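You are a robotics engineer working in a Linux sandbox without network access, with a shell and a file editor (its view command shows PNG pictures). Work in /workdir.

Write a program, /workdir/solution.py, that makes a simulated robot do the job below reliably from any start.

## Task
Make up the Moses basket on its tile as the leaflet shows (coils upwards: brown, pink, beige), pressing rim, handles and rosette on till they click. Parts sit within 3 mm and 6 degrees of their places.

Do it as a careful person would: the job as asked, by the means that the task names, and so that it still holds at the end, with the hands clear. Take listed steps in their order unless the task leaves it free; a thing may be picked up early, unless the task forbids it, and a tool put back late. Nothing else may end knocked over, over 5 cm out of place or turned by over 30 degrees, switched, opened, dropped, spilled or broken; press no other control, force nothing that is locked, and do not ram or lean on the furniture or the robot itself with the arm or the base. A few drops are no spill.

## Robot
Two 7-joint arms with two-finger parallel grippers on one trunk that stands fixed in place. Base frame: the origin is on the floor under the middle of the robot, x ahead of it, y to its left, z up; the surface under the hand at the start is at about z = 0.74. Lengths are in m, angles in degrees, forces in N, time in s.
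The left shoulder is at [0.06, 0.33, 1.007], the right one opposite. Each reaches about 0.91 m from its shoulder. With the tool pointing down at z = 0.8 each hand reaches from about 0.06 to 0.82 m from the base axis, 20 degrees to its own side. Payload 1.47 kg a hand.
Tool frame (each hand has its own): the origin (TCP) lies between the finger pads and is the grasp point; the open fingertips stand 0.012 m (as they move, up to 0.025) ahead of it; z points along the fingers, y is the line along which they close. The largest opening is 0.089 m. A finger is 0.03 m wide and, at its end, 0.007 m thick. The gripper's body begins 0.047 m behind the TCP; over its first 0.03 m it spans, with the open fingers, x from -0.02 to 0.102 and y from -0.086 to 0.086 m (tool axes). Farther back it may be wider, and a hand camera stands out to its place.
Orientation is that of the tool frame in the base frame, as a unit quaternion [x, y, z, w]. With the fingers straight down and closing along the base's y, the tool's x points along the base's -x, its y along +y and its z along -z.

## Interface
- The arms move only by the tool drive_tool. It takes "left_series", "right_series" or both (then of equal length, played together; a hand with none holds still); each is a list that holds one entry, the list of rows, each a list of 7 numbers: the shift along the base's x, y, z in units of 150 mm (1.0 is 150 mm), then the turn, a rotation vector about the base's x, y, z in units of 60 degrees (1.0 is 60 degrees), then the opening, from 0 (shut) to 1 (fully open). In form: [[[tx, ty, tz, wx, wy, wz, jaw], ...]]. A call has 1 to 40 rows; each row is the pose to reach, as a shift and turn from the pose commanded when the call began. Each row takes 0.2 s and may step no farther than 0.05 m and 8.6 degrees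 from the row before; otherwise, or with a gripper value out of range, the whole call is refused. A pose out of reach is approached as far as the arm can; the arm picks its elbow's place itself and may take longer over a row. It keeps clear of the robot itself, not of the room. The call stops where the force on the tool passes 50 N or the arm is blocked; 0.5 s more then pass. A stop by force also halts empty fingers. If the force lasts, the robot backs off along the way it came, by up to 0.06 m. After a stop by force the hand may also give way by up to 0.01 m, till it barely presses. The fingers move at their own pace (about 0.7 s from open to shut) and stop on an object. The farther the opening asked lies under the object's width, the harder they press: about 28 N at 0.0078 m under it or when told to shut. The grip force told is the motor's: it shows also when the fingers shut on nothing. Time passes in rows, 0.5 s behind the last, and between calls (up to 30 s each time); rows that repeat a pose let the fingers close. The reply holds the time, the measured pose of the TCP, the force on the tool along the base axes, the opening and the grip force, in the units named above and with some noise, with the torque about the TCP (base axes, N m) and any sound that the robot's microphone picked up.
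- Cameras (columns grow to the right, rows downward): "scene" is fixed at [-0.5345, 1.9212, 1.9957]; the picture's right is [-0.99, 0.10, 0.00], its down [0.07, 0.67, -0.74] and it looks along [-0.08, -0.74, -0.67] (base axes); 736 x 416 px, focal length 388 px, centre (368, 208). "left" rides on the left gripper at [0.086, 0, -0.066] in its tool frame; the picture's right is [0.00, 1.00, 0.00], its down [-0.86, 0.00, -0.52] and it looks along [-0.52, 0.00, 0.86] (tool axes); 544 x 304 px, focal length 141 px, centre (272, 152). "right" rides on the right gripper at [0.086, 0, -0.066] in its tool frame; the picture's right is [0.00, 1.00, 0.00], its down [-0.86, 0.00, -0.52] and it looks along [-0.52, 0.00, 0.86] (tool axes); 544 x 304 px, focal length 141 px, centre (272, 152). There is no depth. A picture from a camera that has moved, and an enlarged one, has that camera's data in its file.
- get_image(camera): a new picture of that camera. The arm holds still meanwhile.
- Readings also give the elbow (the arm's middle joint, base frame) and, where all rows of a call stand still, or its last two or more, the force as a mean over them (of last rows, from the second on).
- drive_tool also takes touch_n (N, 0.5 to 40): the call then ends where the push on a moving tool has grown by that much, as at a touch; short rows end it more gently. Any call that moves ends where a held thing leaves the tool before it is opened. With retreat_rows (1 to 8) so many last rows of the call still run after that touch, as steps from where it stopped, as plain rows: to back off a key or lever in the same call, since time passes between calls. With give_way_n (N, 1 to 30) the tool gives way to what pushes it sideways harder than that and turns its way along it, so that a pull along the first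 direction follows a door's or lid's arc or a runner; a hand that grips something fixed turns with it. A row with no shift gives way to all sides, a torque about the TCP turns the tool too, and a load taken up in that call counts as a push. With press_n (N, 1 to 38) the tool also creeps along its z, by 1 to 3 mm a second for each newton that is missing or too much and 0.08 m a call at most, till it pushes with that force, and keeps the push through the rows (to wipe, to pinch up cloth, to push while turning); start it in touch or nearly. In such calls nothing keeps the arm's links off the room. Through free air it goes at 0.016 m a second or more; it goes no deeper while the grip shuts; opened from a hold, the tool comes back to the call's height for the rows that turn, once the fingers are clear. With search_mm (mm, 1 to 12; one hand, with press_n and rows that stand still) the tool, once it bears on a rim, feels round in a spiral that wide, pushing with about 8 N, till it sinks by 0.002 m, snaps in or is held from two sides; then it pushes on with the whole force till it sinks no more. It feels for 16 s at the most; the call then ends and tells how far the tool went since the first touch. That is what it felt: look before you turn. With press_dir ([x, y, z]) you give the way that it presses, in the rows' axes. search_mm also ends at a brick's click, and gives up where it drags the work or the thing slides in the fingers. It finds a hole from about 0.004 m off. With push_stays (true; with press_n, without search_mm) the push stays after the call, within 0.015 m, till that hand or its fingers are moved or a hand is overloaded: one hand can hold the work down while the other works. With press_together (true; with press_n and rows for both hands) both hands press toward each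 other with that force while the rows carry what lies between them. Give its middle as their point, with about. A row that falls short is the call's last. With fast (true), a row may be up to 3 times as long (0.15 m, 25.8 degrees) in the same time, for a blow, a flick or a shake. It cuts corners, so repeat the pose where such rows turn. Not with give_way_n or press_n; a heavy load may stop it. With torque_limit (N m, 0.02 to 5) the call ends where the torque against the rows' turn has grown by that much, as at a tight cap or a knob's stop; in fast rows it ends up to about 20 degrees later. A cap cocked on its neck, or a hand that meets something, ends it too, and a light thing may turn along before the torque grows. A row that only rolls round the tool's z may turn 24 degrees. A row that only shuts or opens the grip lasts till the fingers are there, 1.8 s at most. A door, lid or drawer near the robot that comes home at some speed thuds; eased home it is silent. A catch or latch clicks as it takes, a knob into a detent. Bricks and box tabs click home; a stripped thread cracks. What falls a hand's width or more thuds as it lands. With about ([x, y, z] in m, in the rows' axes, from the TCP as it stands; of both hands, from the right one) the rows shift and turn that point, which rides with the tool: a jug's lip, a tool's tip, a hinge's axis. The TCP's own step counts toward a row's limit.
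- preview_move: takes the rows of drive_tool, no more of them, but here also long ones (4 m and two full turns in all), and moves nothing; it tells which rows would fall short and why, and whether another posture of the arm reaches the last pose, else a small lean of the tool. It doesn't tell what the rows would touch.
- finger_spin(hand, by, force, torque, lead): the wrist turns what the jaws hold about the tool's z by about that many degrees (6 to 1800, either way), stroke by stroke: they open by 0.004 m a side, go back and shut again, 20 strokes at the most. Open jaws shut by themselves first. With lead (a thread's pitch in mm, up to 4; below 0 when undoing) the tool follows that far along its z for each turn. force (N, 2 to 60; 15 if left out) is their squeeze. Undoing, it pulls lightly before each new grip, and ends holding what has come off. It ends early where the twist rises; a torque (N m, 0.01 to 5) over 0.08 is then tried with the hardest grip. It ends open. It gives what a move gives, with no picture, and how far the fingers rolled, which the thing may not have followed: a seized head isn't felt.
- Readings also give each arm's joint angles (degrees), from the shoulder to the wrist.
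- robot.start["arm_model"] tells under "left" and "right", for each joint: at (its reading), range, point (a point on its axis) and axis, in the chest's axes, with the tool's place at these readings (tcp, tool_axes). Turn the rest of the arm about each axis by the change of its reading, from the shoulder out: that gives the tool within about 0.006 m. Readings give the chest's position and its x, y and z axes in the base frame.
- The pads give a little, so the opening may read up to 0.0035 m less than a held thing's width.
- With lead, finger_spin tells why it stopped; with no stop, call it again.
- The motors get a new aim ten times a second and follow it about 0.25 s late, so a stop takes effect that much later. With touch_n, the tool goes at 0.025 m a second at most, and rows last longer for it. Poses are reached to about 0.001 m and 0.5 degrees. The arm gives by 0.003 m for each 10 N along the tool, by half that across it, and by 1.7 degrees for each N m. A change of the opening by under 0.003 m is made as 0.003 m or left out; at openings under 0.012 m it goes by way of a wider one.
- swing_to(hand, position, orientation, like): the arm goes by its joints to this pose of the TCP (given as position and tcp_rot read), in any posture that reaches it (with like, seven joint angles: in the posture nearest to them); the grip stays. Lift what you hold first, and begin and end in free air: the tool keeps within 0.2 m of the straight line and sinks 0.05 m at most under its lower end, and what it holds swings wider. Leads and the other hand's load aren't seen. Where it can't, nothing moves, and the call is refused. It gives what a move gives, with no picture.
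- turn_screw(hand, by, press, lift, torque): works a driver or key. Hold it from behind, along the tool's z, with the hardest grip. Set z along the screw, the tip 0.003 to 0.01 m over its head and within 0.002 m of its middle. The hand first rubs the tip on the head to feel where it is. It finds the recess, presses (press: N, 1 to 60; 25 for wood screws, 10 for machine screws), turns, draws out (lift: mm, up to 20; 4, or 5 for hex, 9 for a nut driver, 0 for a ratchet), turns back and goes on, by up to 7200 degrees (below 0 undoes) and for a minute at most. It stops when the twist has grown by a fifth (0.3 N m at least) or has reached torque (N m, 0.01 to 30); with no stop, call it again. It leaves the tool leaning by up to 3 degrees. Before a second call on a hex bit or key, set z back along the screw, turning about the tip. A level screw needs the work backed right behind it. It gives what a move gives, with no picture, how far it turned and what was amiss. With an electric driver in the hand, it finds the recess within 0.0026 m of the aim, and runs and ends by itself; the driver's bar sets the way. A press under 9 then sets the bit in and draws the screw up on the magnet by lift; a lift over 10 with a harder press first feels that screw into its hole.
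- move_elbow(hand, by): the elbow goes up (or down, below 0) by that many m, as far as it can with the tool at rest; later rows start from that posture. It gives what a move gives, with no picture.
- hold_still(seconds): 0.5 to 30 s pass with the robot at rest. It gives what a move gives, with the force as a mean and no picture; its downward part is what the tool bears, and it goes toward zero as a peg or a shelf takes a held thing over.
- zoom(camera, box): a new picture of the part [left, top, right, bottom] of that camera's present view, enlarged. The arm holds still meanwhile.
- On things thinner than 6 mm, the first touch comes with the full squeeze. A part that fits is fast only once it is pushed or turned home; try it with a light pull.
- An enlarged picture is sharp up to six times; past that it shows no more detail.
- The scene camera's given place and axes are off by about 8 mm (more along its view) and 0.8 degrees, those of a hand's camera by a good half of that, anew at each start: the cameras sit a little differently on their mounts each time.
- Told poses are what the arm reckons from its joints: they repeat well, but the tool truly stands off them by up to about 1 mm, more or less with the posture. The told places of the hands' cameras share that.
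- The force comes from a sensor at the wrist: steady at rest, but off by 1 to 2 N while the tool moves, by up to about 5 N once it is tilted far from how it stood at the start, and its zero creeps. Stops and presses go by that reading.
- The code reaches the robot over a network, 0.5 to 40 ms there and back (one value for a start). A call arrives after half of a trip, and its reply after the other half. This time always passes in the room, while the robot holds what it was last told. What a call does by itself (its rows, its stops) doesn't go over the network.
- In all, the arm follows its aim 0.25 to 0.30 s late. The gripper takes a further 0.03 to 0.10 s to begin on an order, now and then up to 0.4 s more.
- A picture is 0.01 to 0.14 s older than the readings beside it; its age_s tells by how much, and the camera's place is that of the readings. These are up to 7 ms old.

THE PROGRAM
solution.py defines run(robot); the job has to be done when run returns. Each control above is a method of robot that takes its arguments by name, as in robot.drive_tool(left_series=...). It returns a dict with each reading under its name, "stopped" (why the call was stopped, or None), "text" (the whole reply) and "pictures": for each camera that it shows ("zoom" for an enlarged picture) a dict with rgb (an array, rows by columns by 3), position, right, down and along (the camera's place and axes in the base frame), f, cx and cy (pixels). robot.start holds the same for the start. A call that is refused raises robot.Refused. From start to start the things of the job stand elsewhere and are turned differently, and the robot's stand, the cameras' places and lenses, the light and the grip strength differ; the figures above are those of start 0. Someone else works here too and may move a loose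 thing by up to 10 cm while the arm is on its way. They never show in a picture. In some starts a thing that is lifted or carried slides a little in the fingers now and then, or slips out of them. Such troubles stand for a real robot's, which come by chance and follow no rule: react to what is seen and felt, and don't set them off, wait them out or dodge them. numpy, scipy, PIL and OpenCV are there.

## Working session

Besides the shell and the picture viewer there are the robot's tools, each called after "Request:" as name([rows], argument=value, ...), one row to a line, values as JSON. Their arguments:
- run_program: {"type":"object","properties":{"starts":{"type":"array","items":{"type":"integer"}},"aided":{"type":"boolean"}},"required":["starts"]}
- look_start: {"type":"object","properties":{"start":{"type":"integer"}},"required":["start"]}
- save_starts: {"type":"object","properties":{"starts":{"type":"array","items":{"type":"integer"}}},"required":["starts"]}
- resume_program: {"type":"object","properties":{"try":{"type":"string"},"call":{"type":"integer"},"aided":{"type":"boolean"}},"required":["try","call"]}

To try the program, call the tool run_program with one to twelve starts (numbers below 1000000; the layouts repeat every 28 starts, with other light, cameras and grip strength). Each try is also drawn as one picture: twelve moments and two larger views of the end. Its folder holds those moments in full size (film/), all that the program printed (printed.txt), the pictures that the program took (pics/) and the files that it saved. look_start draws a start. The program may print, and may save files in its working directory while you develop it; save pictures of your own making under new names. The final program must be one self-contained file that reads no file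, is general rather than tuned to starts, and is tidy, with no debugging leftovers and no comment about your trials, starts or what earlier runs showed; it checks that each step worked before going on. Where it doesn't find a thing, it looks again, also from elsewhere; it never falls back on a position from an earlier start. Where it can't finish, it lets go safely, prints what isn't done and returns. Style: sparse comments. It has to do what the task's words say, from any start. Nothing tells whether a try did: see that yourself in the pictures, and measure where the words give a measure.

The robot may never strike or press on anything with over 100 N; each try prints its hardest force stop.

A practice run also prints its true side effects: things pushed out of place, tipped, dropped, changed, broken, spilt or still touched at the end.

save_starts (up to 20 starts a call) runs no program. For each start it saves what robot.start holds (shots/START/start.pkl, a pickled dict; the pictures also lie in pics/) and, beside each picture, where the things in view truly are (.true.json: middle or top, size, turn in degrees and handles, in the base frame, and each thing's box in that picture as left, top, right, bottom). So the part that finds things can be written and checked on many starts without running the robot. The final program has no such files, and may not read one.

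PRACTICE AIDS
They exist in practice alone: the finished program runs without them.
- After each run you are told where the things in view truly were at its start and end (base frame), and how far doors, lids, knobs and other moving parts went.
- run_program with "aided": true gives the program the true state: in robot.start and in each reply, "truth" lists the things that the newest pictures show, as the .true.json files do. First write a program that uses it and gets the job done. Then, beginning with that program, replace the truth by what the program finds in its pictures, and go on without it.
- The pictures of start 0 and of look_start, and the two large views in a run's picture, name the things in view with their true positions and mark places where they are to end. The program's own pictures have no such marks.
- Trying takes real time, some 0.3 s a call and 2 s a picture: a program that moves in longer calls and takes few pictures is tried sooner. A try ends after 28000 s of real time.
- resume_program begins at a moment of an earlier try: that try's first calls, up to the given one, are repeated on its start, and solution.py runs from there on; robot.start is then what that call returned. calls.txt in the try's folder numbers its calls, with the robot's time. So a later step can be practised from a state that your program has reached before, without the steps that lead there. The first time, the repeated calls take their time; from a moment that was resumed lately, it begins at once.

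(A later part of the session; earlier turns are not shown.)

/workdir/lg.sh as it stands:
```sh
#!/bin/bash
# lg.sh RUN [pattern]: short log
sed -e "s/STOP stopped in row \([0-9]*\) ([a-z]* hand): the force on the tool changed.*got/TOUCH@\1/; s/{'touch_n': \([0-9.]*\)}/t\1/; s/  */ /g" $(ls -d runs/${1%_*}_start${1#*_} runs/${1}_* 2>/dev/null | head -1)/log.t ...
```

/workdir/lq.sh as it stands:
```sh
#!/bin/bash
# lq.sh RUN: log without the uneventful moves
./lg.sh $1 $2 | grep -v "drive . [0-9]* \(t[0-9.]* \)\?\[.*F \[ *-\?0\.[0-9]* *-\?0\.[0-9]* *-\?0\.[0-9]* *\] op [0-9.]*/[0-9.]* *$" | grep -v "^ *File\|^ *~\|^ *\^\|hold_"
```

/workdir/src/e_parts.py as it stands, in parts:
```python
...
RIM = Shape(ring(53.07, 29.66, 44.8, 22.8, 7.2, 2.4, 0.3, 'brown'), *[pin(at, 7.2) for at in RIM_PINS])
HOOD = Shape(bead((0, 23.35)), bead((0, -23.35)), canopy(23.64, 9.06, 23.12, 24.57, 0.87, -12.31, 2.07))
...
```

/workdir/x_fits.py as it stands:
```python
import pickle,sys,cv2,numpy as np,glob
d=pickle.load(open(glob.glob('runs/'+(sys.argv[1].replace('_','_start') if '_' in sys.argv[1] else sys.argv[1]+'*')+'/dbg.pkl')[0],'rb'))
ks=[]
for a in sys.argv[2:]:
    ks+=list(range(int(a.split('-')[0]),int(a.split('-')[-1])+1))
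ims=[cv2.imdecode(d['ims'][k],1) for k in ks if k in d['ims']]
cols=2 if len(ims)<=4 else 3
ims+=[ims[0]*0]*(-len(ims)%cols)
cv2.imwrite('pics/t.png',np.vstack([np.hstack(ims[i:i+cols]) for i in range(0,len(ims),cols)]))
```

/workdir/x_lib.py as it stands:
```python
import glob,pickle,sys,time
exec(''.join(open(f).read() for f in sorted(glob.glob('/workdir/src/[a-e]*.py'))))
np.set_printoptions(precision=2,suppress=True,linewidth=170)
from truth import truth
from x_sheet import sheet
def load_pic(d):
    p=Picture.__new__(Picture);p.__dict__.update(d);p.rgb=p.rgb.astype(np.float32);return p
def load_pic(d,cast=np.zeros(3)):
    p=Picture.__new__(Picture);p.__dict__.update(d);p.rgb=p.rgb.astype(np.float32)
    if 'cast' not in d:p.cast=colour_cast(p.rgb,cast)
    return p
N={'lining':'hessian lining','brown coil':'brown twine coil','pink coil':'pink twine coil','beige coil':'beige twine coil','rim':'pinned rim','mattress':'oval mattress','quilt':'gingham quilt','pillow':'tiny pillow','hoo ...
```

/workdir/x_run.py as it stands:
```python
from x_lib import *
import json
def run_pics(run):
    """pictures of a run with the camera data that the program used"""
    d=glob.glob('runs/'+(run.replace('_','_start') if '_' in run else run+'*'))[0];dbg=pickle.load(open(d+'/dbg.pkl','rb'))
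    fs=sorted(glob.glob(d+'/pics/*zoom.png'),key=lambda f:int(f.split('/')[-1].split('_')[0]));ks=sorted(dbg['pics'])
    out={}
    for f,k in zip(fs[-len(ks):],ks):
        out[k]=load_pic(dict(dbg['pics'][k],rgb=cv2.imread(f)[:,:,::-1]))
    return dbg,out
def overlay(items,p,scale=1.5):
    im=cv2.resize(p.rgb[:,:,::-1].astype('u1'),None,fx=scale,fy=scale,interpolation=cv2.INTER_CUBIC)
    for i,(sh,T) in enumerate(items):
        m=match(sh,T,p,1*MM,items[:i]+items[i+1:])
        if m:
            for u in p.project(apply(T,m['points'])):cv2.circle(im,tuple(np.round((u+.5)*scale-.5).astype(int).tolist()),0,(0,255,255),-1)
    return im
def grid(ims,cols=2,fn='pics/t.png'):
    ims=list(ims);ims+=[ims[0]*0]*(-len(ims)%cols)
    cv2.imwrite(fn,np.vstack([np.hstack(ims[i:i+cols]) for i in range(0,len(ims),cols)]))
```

```bash
cd /workdir && ./lq.sh 025_0 | sed -n '/add brown/,$p' | cut -c1-150 | grep -v survey | head -24; echo; ./lq.sh 025_12 | sed -n '/add brown/,$p' | cut -c1-150 | head -40
```

```text
== add brown coil #130
 take brown coil #130
 plan brown coil (483.6 -507.0 749.5 y141.0 t0.0) ('right', 'pitch', 0.0, 'width 53.6', True)
 fit013 refine (484.1 -506.3 748.9 y142.0 t0.9) d [ 0.2 -0.45 -0.65] [-0.48 -0.8 -0.96] q 0.55
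 plan brown coil (484.1 -506.3 748.9 y142.0 t0.9) ('right', 'pitch', 0.0, 'width 53.6', True)
 fit014 refine (485.4 -507.3 748.7 y136.2 t1.4) d [ 1.63 -0.33 -0.87] [-0.41 1.3 1.19] q 0.53
 fit015 refine (485.3 -507.4 748.7 y136.4 t1.6) d [ 1.14 -0.64 -0.84] [-0.59 1.43 -0.61] q 0.55
 NOTE LOST the brown coil is not where it was
 overview #138
 take brown coil #171
 plan brown coil (485.5 -507.5 749.5 y141.0 t0.0) ('right', 'pitch', 0.0, 'width 53.6', True)
 fit016 refine (484.2 -506.2 748.8 y142.1 t0.8) d [-0.37 -0.29 -0.71] [-0.47 -0.64 1.06] q 0.56
 plan brown coil (484.2 -506.2 748.8 y142.1 t0.8) ('right', 'pitch', 0.0, 'width 53.6', True)
 fit017 refine (485.2 -507.5 748.6 y136.2 t1.4) d [ 1.5 -0.38 -0.91] [-0.57 1.27 1.21] q 0.53
 fit018 refine (485.2 -507.5 748.6 y136.4 t1.5) d [ 1.88 -0.79 -0.92] [-0.55 1.38 -0.61] q 0.54
 NOTE LOST the brown coil is not where it was
 overview #178
 take brown coil #211
 plan brown coil (483.9 -508.0 749.5 y141.0 t0.0) ('right', 'pitch', 0.0, 'width 53.6', True)
 fit019 refine (484.3 -506.3 748.8 y142.0 t1.0) d [-0.23 -0.21 -0.71] [-0.43 -0.9 1.03] q 0.55
 fit020 refine (484.3 -506.2 748.8 y142.1 t0.9) d [-0.71 -0.63 -0.73] [-0.44 -0.81 1.11] q 0.56
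 plan brown coil (484.3 -506.2 748.8 y142.1 t0.9) ('right', 'pitch', 0.0, 'width 53.6', True)
 fit021 refine (485.5 -507.5 748.6 y136.3 t1.4) d [ 1.55 -0.76 -0.98] [-0.51 1.35 -0.71] q 0.52
 fit022 refine (485.5 -507.5 748.6 y136.3 t1.6) d [ 1.19 -0.46 -0.94] [-0.68 1.46 -0.7 ] q 0.51

== add brown coil #85
 take brown coil #85
 plan brown coil (501.5 -139.4 745.5 y115.7 t9.0) ('right', 'pitch', 0.0, 'width 53.6', True)
 fit010 refine (501.8 -139.1 745.3 y116.7 t8.0) d [ 0.3 0.11 -0.15] [1.57 0.62 1.11] q 0.96
 plan brown coil (501.8 -139.1 745.3 y116.7 t8.0) ('right', 'pitch', 0.0, 'width 53.6', True)
 fit011 refine (501.8 -138.7 746.2 y116.8 t8.5) d [ 0.26 -0.22 0.85] [-0.78 -0.27 -0.02] q 0.96
 fit012 refine (501.8 -138.8 746.1 y116.6 t8.8) d [-0.04 0.1 -0.09] [-0.45 -0.06 -0.17] q 0.95
 fit_on right #96
 #98 181.9s drive r 13 [558.7 -29.5 836.9] F [ 0.1 0.4 -0.1] op 51.7/0.0 STOP stopped in row 9 (right hand): the held thing left the tool; the command
 NOTE LOST the brown coil slipped out
 overview #98
 survey brown coil (516.7 -82.3 747.1 y88.0 t12.0); pink coil (676.0 193.4 749.2 y90.0 t0.0); beige coil (727.3 -60.4 749.2 y0.0 t0.0); rim (757.3 67.
 take brown coil #131
 plan brown coil (516.7 -82.3 747.1 y88.0 t12.0) ('right', 'pitch', 0.0, 'width 53.6', True)
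 fit013 refine (517.1 -82.0 746.6 y89.0 t14.0) d [-0.14 0.21 -0.45] [1.04 0.54 1.06] q 0.98
 plan brown coil (517.1 -82.0 746.6 y89.0 t14.0) ('right', 'pitch', 0, 'width 7.8', False)
 fit014 refine (517.3 -81.5 746.6 y89.4 t15.5) d [-0.06 0.3 -0.49] [-0.46 -1.03 1.13] q 0.95
 plan brown coil (517.3 -81.5 746.6 y89.4 t15.5) ('right', 'pitch', 0, 'width 7.8', False)
 fit015 refine (516.4 -82.4 746.3 y89.3 t14.1) d [ 0.02 1.01 -0.58] [0.9 1.01 1.53] q 0.99
 plan brown coil (516.4 -82.4 746.3 y89.3 t14.1) ('right', 'pitch', 0, 'width 7.8', False)
 fit016 refine (517.1 -81.4 746.9 y89.3 t15.5) d [ 0.23 -0.34 -0.26] [-3.48 -0.87 1.12] q 0.95
 plan brown coil (517.1 -81.4 746.9 y89.3 t15.5) ('right', 'pitch', 0, 'width 7.8', False)
 fit017 refine (516.5 -82.1 746.2 y89.3 t14.1) d [-0.5 0.73 -0.73] [0.86 1.03 1.5 ] q 0.99
END cpu 58 clock 279.9 calls 146
```

```bash
cd /workdir && ./lg.sh 025_2 | sed -n '/add lining/,$p' | cut -c1-150 | grep -v survey | head -50; echo; ./lq.sh 025_3 | sed -n '/add pink/,$p' | cut -c1-150 | head -40
```

```text
== add lining #62
 take lining #62
 plan lining (477.6 182.2 749.1 y84.4 t21.0) ('left', 'pitch', 0, 'width 44.0', False)
 #63 127.2s drive l 15 [461.2 182.2 881.5] F [ 0.7 0.4 -0.2] op 88.9/0.0 
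 fit002 refine (474.7 182.5 748.7 y82.5 t20.1) d [-0.72 -1.8 1.63] [-5.16 0.05 0.22] q 0.97
 plan lining (474.7 182.5 748.7 y82.5 t20.1) ('left', 'pitch', 0, 'width 44.0', False)
 #65 129.2s drive l 5 [448.7 183.5 818.5] F [0.7 0.1 0.2] op 56.0/0.1 
 fit003 refine (474.2 182.8 749.0 y83.0 t19.7) d [0.31 0.34 0.47] [ 0.5 -0.42 0.42] q 0.96
 fit004 refine (474.5 182.6 748.9 y82.8 t20.0) d [-0.16 -0.25 -0.22] [-0.33 -0.26 -0.29] q 0.95
 #67 130.2s drive l 1 [451. 182.6 813.5] F [ 0.4 0.5 -0.1] op 56.0/0.0 
 #68 132.8s drive l 10 t5 [458.6 182.5 791.6] F [0.3 0.1 0.4] op 56.0/0.1 
 #69 133.9s drive l 2 [458.8 182.6 791.9] F [1.2 0.5 1.3] op 45.1/0.7 
 #70 134.9s drive l 2 [458.6 182.5 792.2] F [1. 0.7 1.4] op 42.7/1.4 
 #71 136.6s drive l 6 [459.3 182.5 821.5] F [ 0.8 0.2 -0.6] op 42.7/1.5 
 lay_down left #71
 fit005 gauge (473.4 182.6 778.7 y83.3 t19.4) d [-0.71 0.76 1.15] [0.49 0.76 0.87] q 0.99
 fit006 gauge (473.2 182.4 778.9 y83.2 t19.2) d [-0.2 0.04 0.25] [0.15 0.46 0.07] q 0.99
 held off by [-0.08 0.21 -0.39] [-0.7 0.69 -0.47]
 #73 140.6s drive l 15 [400.3 120.3 797.3] F [ 0.2 0.4 -0.2] op 42.7/1.4 
 #74 143.9s drive l 15 t3 [400.4 120.4 786.1] F [0. 0.5 0. ] op 42.7/1.8 TOUCH@14 
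 #75 145.0s drive l 2 [400.4 120.4 786.1] F [0. 0.5 0.1] op 51.4/0.1 
 #76 146.6s drive l 5 [400.3 120.1 845.5] F [0.1 0.2 0.3] op 51.4/0.0 
 take lining #76
 plan lining (400.0 120.0 740.1 y150.0 t0.0) ('right', 'pitch', 0.0, 'width 44.0', True)
 #77 148.2s drive l 5 [400.2 120.4 969.7] F [0.3 0. 0.2] op 51.4/0.1 
 #79 157.1s drive r 23 [399.8 120.1 871.1] F [-0.1 0.1 -0.3] op 88.9/0.1 
 fit007 refine (398.1 122.6 740.7 y149.8 t0.2) d [ 1.31 -0.32 0.57] [-0.17 -0.16 1.76] q 0.96
 plan lining (398.1 122.6 740.7 y149.8 t0.2) ('left', 'pitch', 0, 'width 44.0', False)
 #81 159.0s drive r 5 [399.9 120. 970.1] F [ 0.2 0.3 -0.2] op 88.9/0.1 
 #83 165.4s drive l 16 [398.5 122.1 876. ] F [0.2 0.1 0.3] op 88.9/0.1 
 fit008 refine (399.9 120.9 739.9 y150.0 t0.3) d [ 0.24 0.49 -0.21] [0.05 0.28 0.01] q 0.94
 plan lining (399.9 120.9 739.9 y150.0 t0.3) ('left', 'pitch', 0, 'width 44.0', False)
 #85 167.4s drive l 5 [399.2 121.2 814.5] F [0.2 0.1 0.3] op 55.6/0.1 
 fit009 refine (399.9 121.1 740.3 y150.0 t0.1) d [ 0.14 -0.15 0.39] [-0.03 -0.2 -0.05] q 0.98
 fit010 refine (399.9 121.1 740.3 y150.0 t0.0) d [-0.07 0.06 -0.01] [ 0. -0.07 -0.01] q 0.96
 #87 168.4s drive l 1 [399.7 120.8 809. ] F [0.1 0.1 0.5] op 55.6/0.1 
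 #88 170.9s drive l 10 t5 [400. 120.6 785.6] F [0.3 0.2 0.4] op 55.6/0.0 
 #89 172.1s drive l 2 [400. 120.6 785.6] F [0.3 0.1 0.3] op 45.5/0.1 
 #90 173.1s drive l 2 [400. 120.5 785.7] F [0.3 0.1 0.6] op 42.3/1.7 
 #91 174.8s drive l 6 [399.7 120.6 815.8] F [ 0. 0.2 -0.1] op 42.3/2.1 
 lay_down left #91
 fit011 gauge (400.1 120.4 770.8 y150.0 t1.0) d [-1.35 0.39 0.98] [0.09 0.98 0.1 ] q 0.98
 fit012 gauge (400.2 120.3 771.0 y150.0 t1.3) d [-0.18 0.01 0.21] [-0.02 0.34 -0.01] q 0.99
 held off by [ 0.21 0.48 -0.95] [0.11 0.93 0.03]
 #93 176.5s drive l 5 [399.5 120.2 796.9] F [ 0.2 -0.1 -0.1] op 42.3/1.4 
 #94 179.7s drive l 15 t3 [400.2 120.5 785.3] F [0.8 0.1 2.5] op 42.3/1.4 STOP stopped in row 15 (left hand): the held thing left the tool; the comman
 NOTE LOST the lining slipped out
 overview #94
 #95 181.7s drive l 7 [399.9 121. 970. ] F [-0.2 0. 0.2] op 88.6/0.1 
 #97 184.4s hold_ l 0 [334.8 338.9 993.8] F [0.4 0.1 0. ] op 88.6/0.1 

== add pink coil #110
 take pink coil #110
 plan pink coil (670.0 73.4 749.2 y2.0 t0.0) ('left', 'pitch', 0.0, 'width 55.4', True)
 fit020 refine (671.8 74.0 750.1 y1.6 t0.1) d [ 0.32 -0.16 0.84] [ 0.05 -0.1 -0.4 ] q 0.76
 plan pink coil (671.8 74.0 750.1 y1.6 t0.1) ('left', 'pitch', 0.0, 'width 55.4', True)
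 fit021 refine (671.2 72.5 750.1 y-2.4 t0.1) d [-0.7 -1.49 0.01] [ 0.01 -0.01 -4.04] q 0.01
 NOTE LOST the pink coil has moved
 overview #117
 survey pink coil (741.8 104.2 749.2 y2.0 t0.0); beige coil (620.4 -204.9 749.2 y90.0 t0.0); rim (670.2 -29.5 749.2 y90.0 t0.0); mattress (755.1 -48.5
 take pink coil #148
 plan pink coil (741.8 104.2 749.2 y2.0 t0.0) ('left', 'pitch', 12, 'width 55.4', False)
 #151 265.8s drive l 23 [704.5 132.5 883.2] F [-0.5 -1. -0.1] op 88.3/0.1 
 fit022 refine (742.2 105.2 750.0 y3.1 t0.2) d [-0.72 0.47 0.76] [-0.13 0.16 -0.87] q 0.81
 plan pink coil (742.2 105.2 750.0 y3.1 t0.2) ('left', 'pitch', 12, 'width 55.4', False)
 fit023 refine (742.1 104.9 750.0 y3.0 t0.1) d [-0.05 -0.34 0.02] [ 0.18 -0.22 -0.11] q 0.93
 fit024 refine (742.2 105.0 749.9 y3.2 t0.4) d [ 0.05 0.15 -0.06] [-0.4 0.02 0.2 ] q 0.84
 lay_down left #160
 fit025 gauge (742.4 106.1 780.6 y2.8 t0.2) d [-0.1 0.02 0.67] [ 0.4 -0.04 -0.36] q 0.96
 fit026 gauge (742.3 106.0 780.7 y2.7 t0.4) d [-0.1 -0.02 0.11] [ 0.25 0.04 -0.12] q 0.97
 held off by [ 0.01 -0.25 -0.61] [-0.54 -0.26 0.42]
 #163 284.1s drive l 15 t3 [699.8 98.9 775.7] F [ 0.5 -0.1 1.9] op 55.1/3.9 
 take pink coil #165
 plan pink coil (700.0 100.0 749.2 y90.0 t0.0) ('left', 'pitch', 0.0, 'width 55.4', True)
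 fit027 refine (700.1 102.0 750.1 y90.0 t0.3) d [0.86 0.21 0.83] [-0.08 -0.31 0.01] q 0.85
 plan pink coil (700.1 102.0 750.1 y90.0 t0.3) ('left', 'pitch', 0.0, 'width 55.4', True)
 fit028 refine (700.1 102.2 750.4 y89.9 t0.4) d [0.21 0.04 0.33] [-0.21 0.07 -0.06] q 0.93
 fit029 refine (700.1 102.2 750.4 y90.0 t0.5) d [-0.03 -0.02 0.01] [-0.02 -0.1 0.01] q 0.88
 fit_on left #175
 #177 313.6s drive l 9 [551. -29.8 835.5] F [ 0.2 -0.2 0. ] op 52.9/0.1 STOP stopped in row 9 (left hand): the held thing left the tool; the commanded
 NOTE LOST the pink coil slipped out
 overview #177
 survey pink coil NONE; beige coil (621.2 -205.5 749.2 y90.0 t0.0); rim (670.9 -30.3 749.2 y90.0 t0.0); mattress (756.4 -48.6 749.2 y92.0 t0.0); quilt
 NOTE LOST the pink coil was not found
 overview #208
 #221 380.2s drive l 3 [688.4 289.2 993.9] F [-0.5 -1.1 -0.2] op 88.8/0.1 
 survey pink coil NONE; beige coil (620.9 -205.1 749.2 y90.0 t0.0); rim (670.4 -30.1 749.2 y90.0 t0.0); mattress (755.4 -49.2 749.2 y92.0 t0.0); quilt
 NOTE LOST the pink coil was not found
 overview #241
 #242 421.4s drive r 3 [688.8 -80.7 993.8] F [ 0.5 0.2 -1. ] op 88.8/0.0 
 survey pink coil NONE; beige coil (621.4 -206.1 749.2 y90.0 t0.0); rim (670.4 -29.4 749.2 y90.0 t0.0); mattress (756.4 -48.7 749.2 y92.0 t0.0); quilt
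```

```bash
cd /workdir && for r in 0 1 2 3 5 6 11 12 13 14; do echo "--- $r"; ./lg.sh 025_$r | grep "LOST\|left the tool\|short\|seated\|^== add\|heard" | grep -v "^== add" | sed -e 's/NOTE //; s/STOP stopped in//; s/: the held thing.*/ LEFT/; s/\[.*F \[/F[/; s/] \[.*] / /' | cut -c1-80 | awk '{printf "%s |", $0} END {print ""}' | sed -e 's/\(0\.[0-9][0-9]\)[0-9]*/\1/g; s/  */ /g' | cut -c1-2300; done
```

```text
--- 0
 #76 150.7s drive r 22 F[0.3 0.1 0.2] op 41.6/0.0 row 17 (right hand) LEFT | LOST the lining slipped out | short 0.2 of 5.0 off [ 0.32 -0.15] | seated lining [0.09 0.56 0.1 0.83 | LOST the brown coil is not where it was | LOST the brown coil is not where it was | LOST the brown coil is not where it was | LOST the brown coil is not where it was | LOST the brown coil is not where it was | LOST the brown coil is not where it was | LOST the brown coil is not where it was | LOST the brown coil is not where it was |
--- 1
 short -0.5 of 5.0 off [-0.47 0.09] | seated lining [ 1.1 -0.48 -0.2 0.75 | short 11.0 of 34.6 off [-0.37 0.16] | seated brown coil [-0.49 0.07 0.1 0.96 | short 21.8 of 25.6 off [0.44 0.62] | seated pink coil [-0.3 -0.16 -0.04 0.97 | #165 282.2s drive r 25 F[-0.1 0.4 0.2] op 54.8/0.0 row 6 (right hand) LEFT | LOST the beige coil slipped out | short 2.9 of 16.6 off [0.22 0.18] | seated beige coil [-0.66 -0.44 0.13 0.85 | LOST the rim has moved | #276 468.8s drive l 30 F[-0.1 0.2 0.6] op 56.8/0.1 row 24 (left hand) LEFT | LOST the rim slipped out | LOST the fingers met something by the rim | LOST the fingers met something by the rim | LOST the fingers met something by the rim | LOST the fingers met something by the rim | LOST the fingers met something by the rim |
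--- 2
 #94 179.7s drive l 15 t3 F[0.8 0.1 2.5] op 42.3/1.4 row 15 (left hand) LEFT | LOST the lining slipped out | #195 358.5s drive l 2 F[-0.2 -0.3 0.8] op 42.7/1.8 row 2 (left hand) LEFT |
--- 3
 short -0.7 of 5.0 off [ 0.42 -0.05] | seated lining [ 0.32 0.01 -0.29 0.85 | short 32.0 of 34.6 off [0.42 0.21] | seated brown coil [-0.79 0.2 0.1 0.97 | LOST the pink coil has moved | #177 313.6s drive l 9 F[ 0.2 -0.2 0. ] op 52.9/0.1 row 9 (left hand) LEFT | LOST the pink coil slipped out | LOST the pink coil was not found | LOST the pink coil was not found | LOST the pink coil was not found | LOST the pink coil was not found | LOST the pink coil was not found |
--- 5
 short -0.1 of 5.0 off [ 0.07 -0.3 ] | seated lining [-0.49 0.03 0.05 0.80 | short 10.6 of 34.6 off [-0.18 0.03] | seated brown coil [-1.04 -0. 0.08 0.96 | short 8.6 of 25.6 off [ 0.17 -0.63] | seated pink coil [-0.35 0.01 -0.04 0.94 | short 10.8 of 16.6 off [ 0.29 -0.34] | seated beige coil [-0.47 0.06 0.09 0.92 | short 1.6 of 7.5 off [-0.35 -0.76] | seated rim [-0.14 -0.7 1.06 0.78 | seated rim [ 0.32 -0.93 1.04 0.76 | #216 351.4s drive r 6 F[-1.1 -1. 25.8] op 47.3/7.9 ['heard: snap'] | #217 353.4s drive r 9 F[ 0. -0.8 3.3] op 44.5/0.5 row 9 (right hand) LEFT | seated rim [ 0.78 -0.55 0.54 0.82 | short 29.7 of 34.5 off [0.06 0.22] | seated mattress [-0.93 0.08 -0.15 0.95 | short 19.9 of 15.9 off [ 0.05 -0.01] | seated quilt [-1.51 -0.34 0.08 0.80 | short 19.4 of 15.9 off [-0.19 0.23] | seated pillow [-2.26 0.1 0.09 0.65 | short 6.8 of 6.1 off [0.55 0.39] | short 6.8 of 6.1 off [-0.05 0.29] | short 6.9 of 6.1 off [-0.25 -0.01] | short 6.8 of 6.1 off [0.55 0.29] | short 6.9 of 6.1 off [-0.15 0.49] | short 6.5 of 6.1 off [-0.11 -0.12] | short 5.2 of 6.1 off [ 0.47 -0.2 ] | short 6.3 of 6.1 off [-0.43 0.58] | short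 6.4 of 6.1 off [-0.21 -0.2 ] | short 6.4 of 6.1 off [-0.12 0.29] | short 6.0 of 6.1 off [-0.03 0.03] | short 6.6 of 6.1 off [0.37 0.23] | short 6.5 of 6.1 off [0.07 0.13] | LOST the hood does not go on | short 6.4 of 6.1 off [0.16 0.21] | short 6.5 of 6.1 off [-0.44 -0.19] | short 6.3 of 6.1 off [0.56 0.81] | short 6.2 of 6.1 off [-0.24 -0.19] | short 6.2 of 6.1 off [-0.14 -0.79] | short 6.2 of 6.1 off [0.56 0.29] | short 5.6 of 6.1 off [-0.06 -0.39] | short 6.5 of 6.1 off [0.24 0.19] | short 6.9 of 6.1 off [ 0.06 -0.79] | short 7.6 of 6.1 off [ 0.55 -0.3 ] | short 5.6 of 6.1 off [0.34 0.28] | short 6.5 of 6.1 off [-0.16 -0.72] | short 6.3 of 6.1 off [-0.36 0.58] | LOST the hood does not go on |
--- 6
 LOST the lining has moved | short -0.0 of 5.0 off [0.51 0.23] | seated lining [ 0.82 -0.35 -0.13 0.89 | short 26.5 of 34.6 off [-0.06 0.23] | seated brown coil [-0.83 -0.23 0.03 0.98 | short 4.5 of 25.6 off [0.58 0.34] | seated pink coil [-0.94 -0.55 0.07 0.89 | short 0.7 of 16.6 off [0.68 0.51] | seated beige coil [ 0.1 -0.4 0.01 0.90 | short 3.2 of 7.5 off [-0.34 0.02] | seated rim [-0.17 -1.06 1.01 0.85 | #263 471.5s drive l 6 F[-0.5 1. 28.4] op 48.5/10.5 ['heard: snap'] | #264 474.0s drive l 10 F[-0.9 0.1 1.4] op 45.2/0.1 row 9 (left hand) LEFT | seated rim [-0.23 -0.48 0.59 0.83 | short 29.6 of 34.5 off [ 0.24 -0.11] | seated mattress [ 0.93 -0.37 -0.06 1.0 | short 20.7 of 15.9 off [-0.27 0.19] | seated quilt [-2.64 -1.11 0.03 0.49 | short 19.6 of 15.9 off [0.37 0.13] | seated pillow [-1.77 -0.78 0.09 0.67 | short 0.8 of 6.1 off [-0.24 0. ] | seated hood [-1.93 -0.03 0.18 0.69 |
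--- 11
 short -0.6 of 5.0 off [-0.22 -0.21] | seated lining [-0.01 -0.21 -0.17 0.88 | short 30.5 of 34.6 off [0.49 0.14] | seated brown coil [-0.3 -0.22 0.17 0.93 | short 0.4 of 25.6 off [ 0.62 -0.21] | seated pink coil [-1.04 0.28 0.03 0.95 | short 13.2 of 16.6 off [ 0.2 -0.22] | seated beige coil [-0.63 -0.42 0.31 0.84 | short 1.6 of 7.5 off [0.01 0.24] | seated rim [-1.65 -0.03 1.11 0.82 | seated rim [0.44 0.99 1.06 0.83 | #221 345.8s drive r 6 F[-0.2 -0.2 19.9] op 46.1/5.9 ['heard: snap'] | #222 347.3s drive r 7 F[-0.8 0.3 2.7] op 43.9/0.5 row 6 (right hand) LEFT | seated rim [0.78 0.64 0.5 0.89 | short 28.2 of 34.5 off [0.15 0.26] | seated mattress [ 0.47 0.8 -0.01 1.0 | short 20.7 of 15.9 off [ 0.14 -0.01] | seated quilt [-1.55 -0.17 -0.02 0.64 | short 19.6 of 15.9 off [0.09 0.04] | seated pillow [-2.11 -0.09 0.21 0.84 | short 6.5 of 6.1 off [-0.31 0.16] | short 6.3 of 6.1 off [0.19 0.06] | short 0.4 of 6.1 off [ 0.29 -0.04] | seated hood [-0.38 0.05 0.17 0.72 |
--- 12
 short -0.0 of 5.0 off [-0.17 0.1 ] | seated lining [ 1.11 -0.31 -0.37 0.81 | #98 181.9s drive r 13 F[ 0.1 0.4 -0.1] op 51.7/0.0 row 9 (right hand) LEFT | LOST the brown coil slipped out |
--- 13
 #80 146.0s drive l 12 t2.0 F[0.4 0.1 2.4] op 42.8/1.7 row 9 (left hand) LEFT | LOST the lining slipped out | short 0.9 of 5.0 off [ 0.47 -0.11] | seated lining [ 0.47 -0.3 -0.01 0.84 | short 25.4 of 34.6 off [-0.41 0.24] | seated brown coil [-0.75 -0.63 0.19 0.93 | short 1.5 of 25.6 off [-0. 0.02] | seated pink coil [-0.63 -0.03 -0.02 0.92 | short 5.2 of 16.6 off [-0.08 0.58] | seated beige coil [-0.13 -0.05 0.21 0.85 | short 1.9 of 7.5 off [0.37 0.38] | seated rim [-0.05 -0.99 1.02 0.82 | #261 430.2s drive r 6 F[-1.1 -0.6 26. ] op 48.4/8.7 ['heard: snap'] | #263 433.4s drive r 8 F[-0.1 0.2 0. ] op 45.3/0.1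 row 3 (right hand) LEFT | seated rim [ 0.8 -0.51 0.65 0.86 | short 29.5 of 34.5 off [0.06 0.13] | seated mattress [-0.42 -0.73 -0. 0.97 | short 20.3 of 15.9 off [-0.29 -0.06] | seated quilt [-3.7 0.14 0.07 0.46 | short 19.9 of 15.9 off [-0.1 0.51] | seated pillow [-3.37 -0.46 0.08 0.63 | short 0.9 of 6.1 off [0.28 0.07] | seated hood [-1.14 -0.2 0.22 0.64 | short 4.3 of 6.1 off [0.21 0.4 ] | short 5.6 of 6.1 off [0.11 0.4 ] | short 5.6 of 6.1 off [-0.29 0.3 ] | short 0.8 of 6.1 off [0.01 0.4 ] | #483 780.8s drive r 6 F[ 0.1 0.9 10.5] op 3.7/25.2 ['heard: snap'] | seated first handle [0.05 0.06 0.08 0.79 | LOST the fingers met something by the second handle | LOST the fingers met something by the second handle | #594 931.6s drive l 2 F[ 3.2 2.6 -0.5] op 3.7/20.8 row 2 (right hand) LEFT | #595 932.4s drive l 2 F[ 2.3 1.2 -0.4] op 3.7/21.0 row 2 (right hand) LEFT | short 8.6 of 6.1 off [0.51 0.48] | short 8.6 of 6.1 off [-0.29 -0.22] | short 8.5 of 6.1 off [0.31 0.28] | short 8.5 of 6.1 off [ 0.01 -0.12] | short 8.4 of 6.1 off [-0.19 0.38] | short 8.5 of 6.1 off [-0.39 0.21] | short 4.0 of 6.1 off [-0. 0.03] | short 8.6 of 6.1 off [-0.7 -0.29] | short 8.7 of 6.1 off [-0.19 0.43] | short 8.6 of 6.1 off [-0.2 -0.18] | short 8.4 of 6.1 off [ 0.29 -0.04] | short 8.6 of 6.1 off [ 0.29 -0.44] | short 7.6 of 6.1 off [-0.71 0.46] | LOST the second handle does not go on |
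--- 14
 short 0.0 of 5.0 off [ 0.17 -0.29] | seated lining [ 0.56 0.63 -0.04 0.82 | short 0.9 of 34.6 off [-0.07 -0.38] | seated brown coil [-0.43 0.1 0.13 0.95 | short 25.5 of 25.6 off [ 0.8 -0. ] | short 1.4 of 25.6 off [-0.1 -0.4] | seated pink coil [-0.52 0.46 -0.03 0.90 | short 0.7 of 16.6 off [-0.11 -0.02] | seated beige coil [-0.36 0.57 0.03 0.81 | short 1.6 of 7.5 off [-0.25 0.11] | seated rim [ 0.38 -0.32 0.96 0.83 | #224 376.9s drive r 6 F[-1.6 -0.7 30.1] op 48.0/8.2 ['heard: snap'] | #225 378.9s drive r 9 F[-0.3 -0.5 2.8] op 44.8/0.2 row 9 (right hand) LEFT | seated rim [ 0.55 -0.47 0.31 0.86 | short 29.8 of 34.5 off [ 0.35 -0.24] | seated mattress [ 1.29 -0.23 -0.14 0.95 | short 20.7 of 15.9 off [-0.1 -0.06] | seated quilt [-0.68 -0.56 -0.07 0.60 | short 19.7 of 15.9 off [-0.12 0.67] | seated pillow [-1.1 0.74 0.12 0.71 | short 7.5 of 6.1 off [-0.51 0.62] | short 7.5 of 6.1 off [-0.41 -0.18] | short 7.5 of 6.1 off [0.29 0.42] | short 7.2 of 6.1 off [-0.61 -0.08] | short 1.5 of 6.1 off [-0.31 -0.18] | seated hood [-1.46 -0.2 0.27 0.69 | LOST the fingers met something by the first handle | LOST the first handle slipped out | LOST the fingers met something by the first handle | LOST the fingers met something by the first handle | LOST the fingers met something by the first handle | LOST the first handle slipped out | LOST the first handle slipped out | LOST the fingers met something by the first handle |
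```

```bash
cd /workdir && ./lq.sh 025_5 | sed -n '/add hood/,$p' | cut -c1-150 | head -48; python x_fits.py 025_0 13 14; cp pics/t.png pics/t1.png
```

```text
== add hood #329
 take hood #329
 plan hood (732.2 -388.2 749.1 y-154.0 t4.0) ('right', 'pitch', 0.0, 'width 54.9', True)
 fit096 refine (731.6 -387.8 749.6 y-153.2 t4.7) d [ 0.15 -0.8 0.57] [-0.25 -0.7 0.76] q 0.86
 plan hood (731.6 -387.8 749.6 y-153.2 t4.7) ('right', 'pitch', 0.0, 'width 54.9', True)
 fit097 refine (731.3 -388.0 750.7 y-153.0 t4.5) d [0.45 0.09 1.08] [-0.43 0.3 0.28] q 0.88
 fit098 refine (731.2 -388.1 750.9 y-153.1 t4.4) d [ 0.16 -0.06 0.18] [ 0.12 0.03 -0.13] q 0.86
 fit_on right #340
 fit099 follow (599.0 -79.7 759.1 y-89.8 t0.0) d [ 0.01 -0.97 0. ] [-0. -0. 0.23] q 1.00
 fit100 follow (598.3 -78.5 791.8 y-89.5 t0.3) d [-0.61 0.11 0.01] [-0.01 0. -0.04] q 0.89
 fit101 gauge (598.8 -51.0 812.2 y-90.8 t0.3) d [-0.22 0.05 -0.62] [-0. 0.12 -0.95] q 0.79
 fit102 gauge (598.8 -50.7 811.8 y-90.5 t2.8) d [-0.31 -0.08 -0.38] [-0.54 -2.61 0.33] q 0.82
 held off by [-0.17 -0.05 0.8 ] [0.13 0.07 0.8 ]
 #348 555.7s drive r 13 t2.0 [598.7 -47.2 830.6] F [ 0. -0.7 0.6] op 54.9/5.4 TOUCH@4 
 NOTE short 6.8 of 6.1 off [0.55 0.39]
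 #352 560.9s drive r 13 t2.0 [598.1 -46.3 830.6] F [-0.2 -0.3 0.6] op 54.9/5.7 TOUCH@4 
 NOTE short 6.8 of 6.1 off [-0.05 0.29]
 #356 566.4s drive r 13 t2.0 [597.9 -48.6 830.7] F [-0.1 -0.1 0.7] op 54.9/5.9 TOUCH@5 
 NOTE short 6.9 of 6.1 off [-0.25 -0.01]
 #360 571.5s drive r 13 t2.0 [599.7 -47.3 830.6] F [ 0.2 -0.4 0.7] op 54.9/6.1 TOUCH@4 
 NOTE short 6.8 of 6.1 off [0.55 0.29]
 #364 576.8s drive r 13 t2.0 [597. -47.1 830.7] F [ 0.3 -0.5 0.3] op 54.9/6.1 TOUCH@4 
 NOTE short 6.9 of 6.1 off [-0.15 0.49]
 fit103 follow (599.2 -80.3 759.1 y-89.8 t0.0) d [0.58 0.17 0. ] [-0. -0. 0.03] q 1.00
 fit104 follow (598.4 -78.7 791.8 y-89.4 t0.3) d [-0.37 -0.07 0.03] [-0.01 0.05 0.04] q 0.88
 fit105 gauge (597.4 -50.5 812.8 y-89.6 t0.2) d [-0.23 0.08 -0.16] [ 0.13 -0.03 -0.09] q 0.75
 fit106 gauge (597.3 -50.4 812.4 y-89.6 t3.7) d [-0.08 -0.12 -0.32] [-0.26 -3.51 -0.01] q 0.85
 held off by [-1.94 -0.1 1.57] [-0.03 3.6 0.9 ]
 #370 581.0s drive r 4 [598.1 -49.3 835.9] F [-0.1 -1. -0.3] op 54.9/6.1 
 #372 583.5s drive r 13 t2.0 [597.4 -49.1 831. ] F [-0.2 -0.5 0.1] op 54.9/6.1 TOUCH@4 
 NOTE short 6.5 of 6.1 off [-0.11 -0.12]
 #376 589.1s drive r 13 t2.0 [599.4 -50.6 829.7] F [-0.2 -0.5 0.5] op 54.9/5.4 TOUCH@5 
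 NOTE short 5.2 of 6.1 off [ 0.47 -0.2 ]
 #380 594.5s drive r 13 t2.0 [598.5 -48.4 830.8] F [-0.5 -0.7 0.4] op 54.9/5.5 TOUCH@4 
 NOTE short 6.3 of 6.1 off [-0.43 0.58]
 #384 599.9s drive r 13 t2.0 [597.3 -50.6 830.9] F [-0.3 -0.3 0.6] op 54.9/5.8 TOUCH@4 
 NOTE short 6.4 of 6.1 off [-0.21 -0.2 ]
 #387 603.9s drive r 4 [598.1 -47.6 832.3] F [-0.2 -1. 0.2] op 54.9/5.9 
 #388 605.2s drive r 13 t2.0 [598.1 -47.4 830.9] F [ 0. -0.8 0.7] op 54.9/6.3 TOUCH@4 
 NOTE short 6.4 of 6.1 off [-0.12 0.29]
 fit107 follow (599.2 -78.7 759.1 y-89.8 t0.0) d [-1.58 0.09 0. ] [-0. -0. -0.02] q 0.99
 fit108 follow (598.5 -78.3 791.8 y-89.5 t0.3) d [ 1.15 -0.01 0.01] [-0. 0.02 -0.03] q 0.90
 fit109 gauge (597.8 -51.1 812.9 y-89.7 t0.5) d [-0.09 -0.03 -0.02] [-0.08 0.08 -0.12] q 0.88
 fit110 gauge (597.8 -51.2 812.6 y-90.1 t5.4) d [ 0.18 0.03 -0.28] [ 0.49 -5.47 -0.42] q 0.89
 held off by [-2. -0.11 1.59] [-0.1 3.53 1.02]
 #396 612.4s drive r 13 t2.0 [598.3 -51.3 830.5] F [-0.5 -0.8 0.9] op 54.9/6.0 TOUCH@6 
 NOTE short 6.0 of 6.1 off [-0.03 0.03]
 #397 613.9s drive r 5 [598.4 -51.3 834.3] F [ 0.2 -1. 0.1] op 54.9/5.7 
```

View /workdir/pics/t1.png

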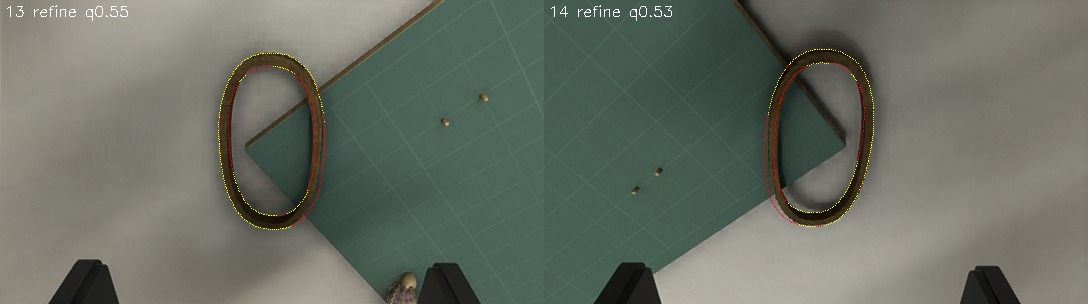

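```bash
cd /workdir && python - <<'E'
from x_run import *
dbg,P=run_pics('025_5')
ims=[]
for k in (101,106,110,108):
    f=dbg['fits'][k];p=P[f['pics'][-1]]
    sh=RIM if k==108 else HOOD
    im=overlay([(sh,f['T'])],p,2);ims.append(im[:, 150:-150])
grid(ims,2)
E
```

```text
(no output)
```

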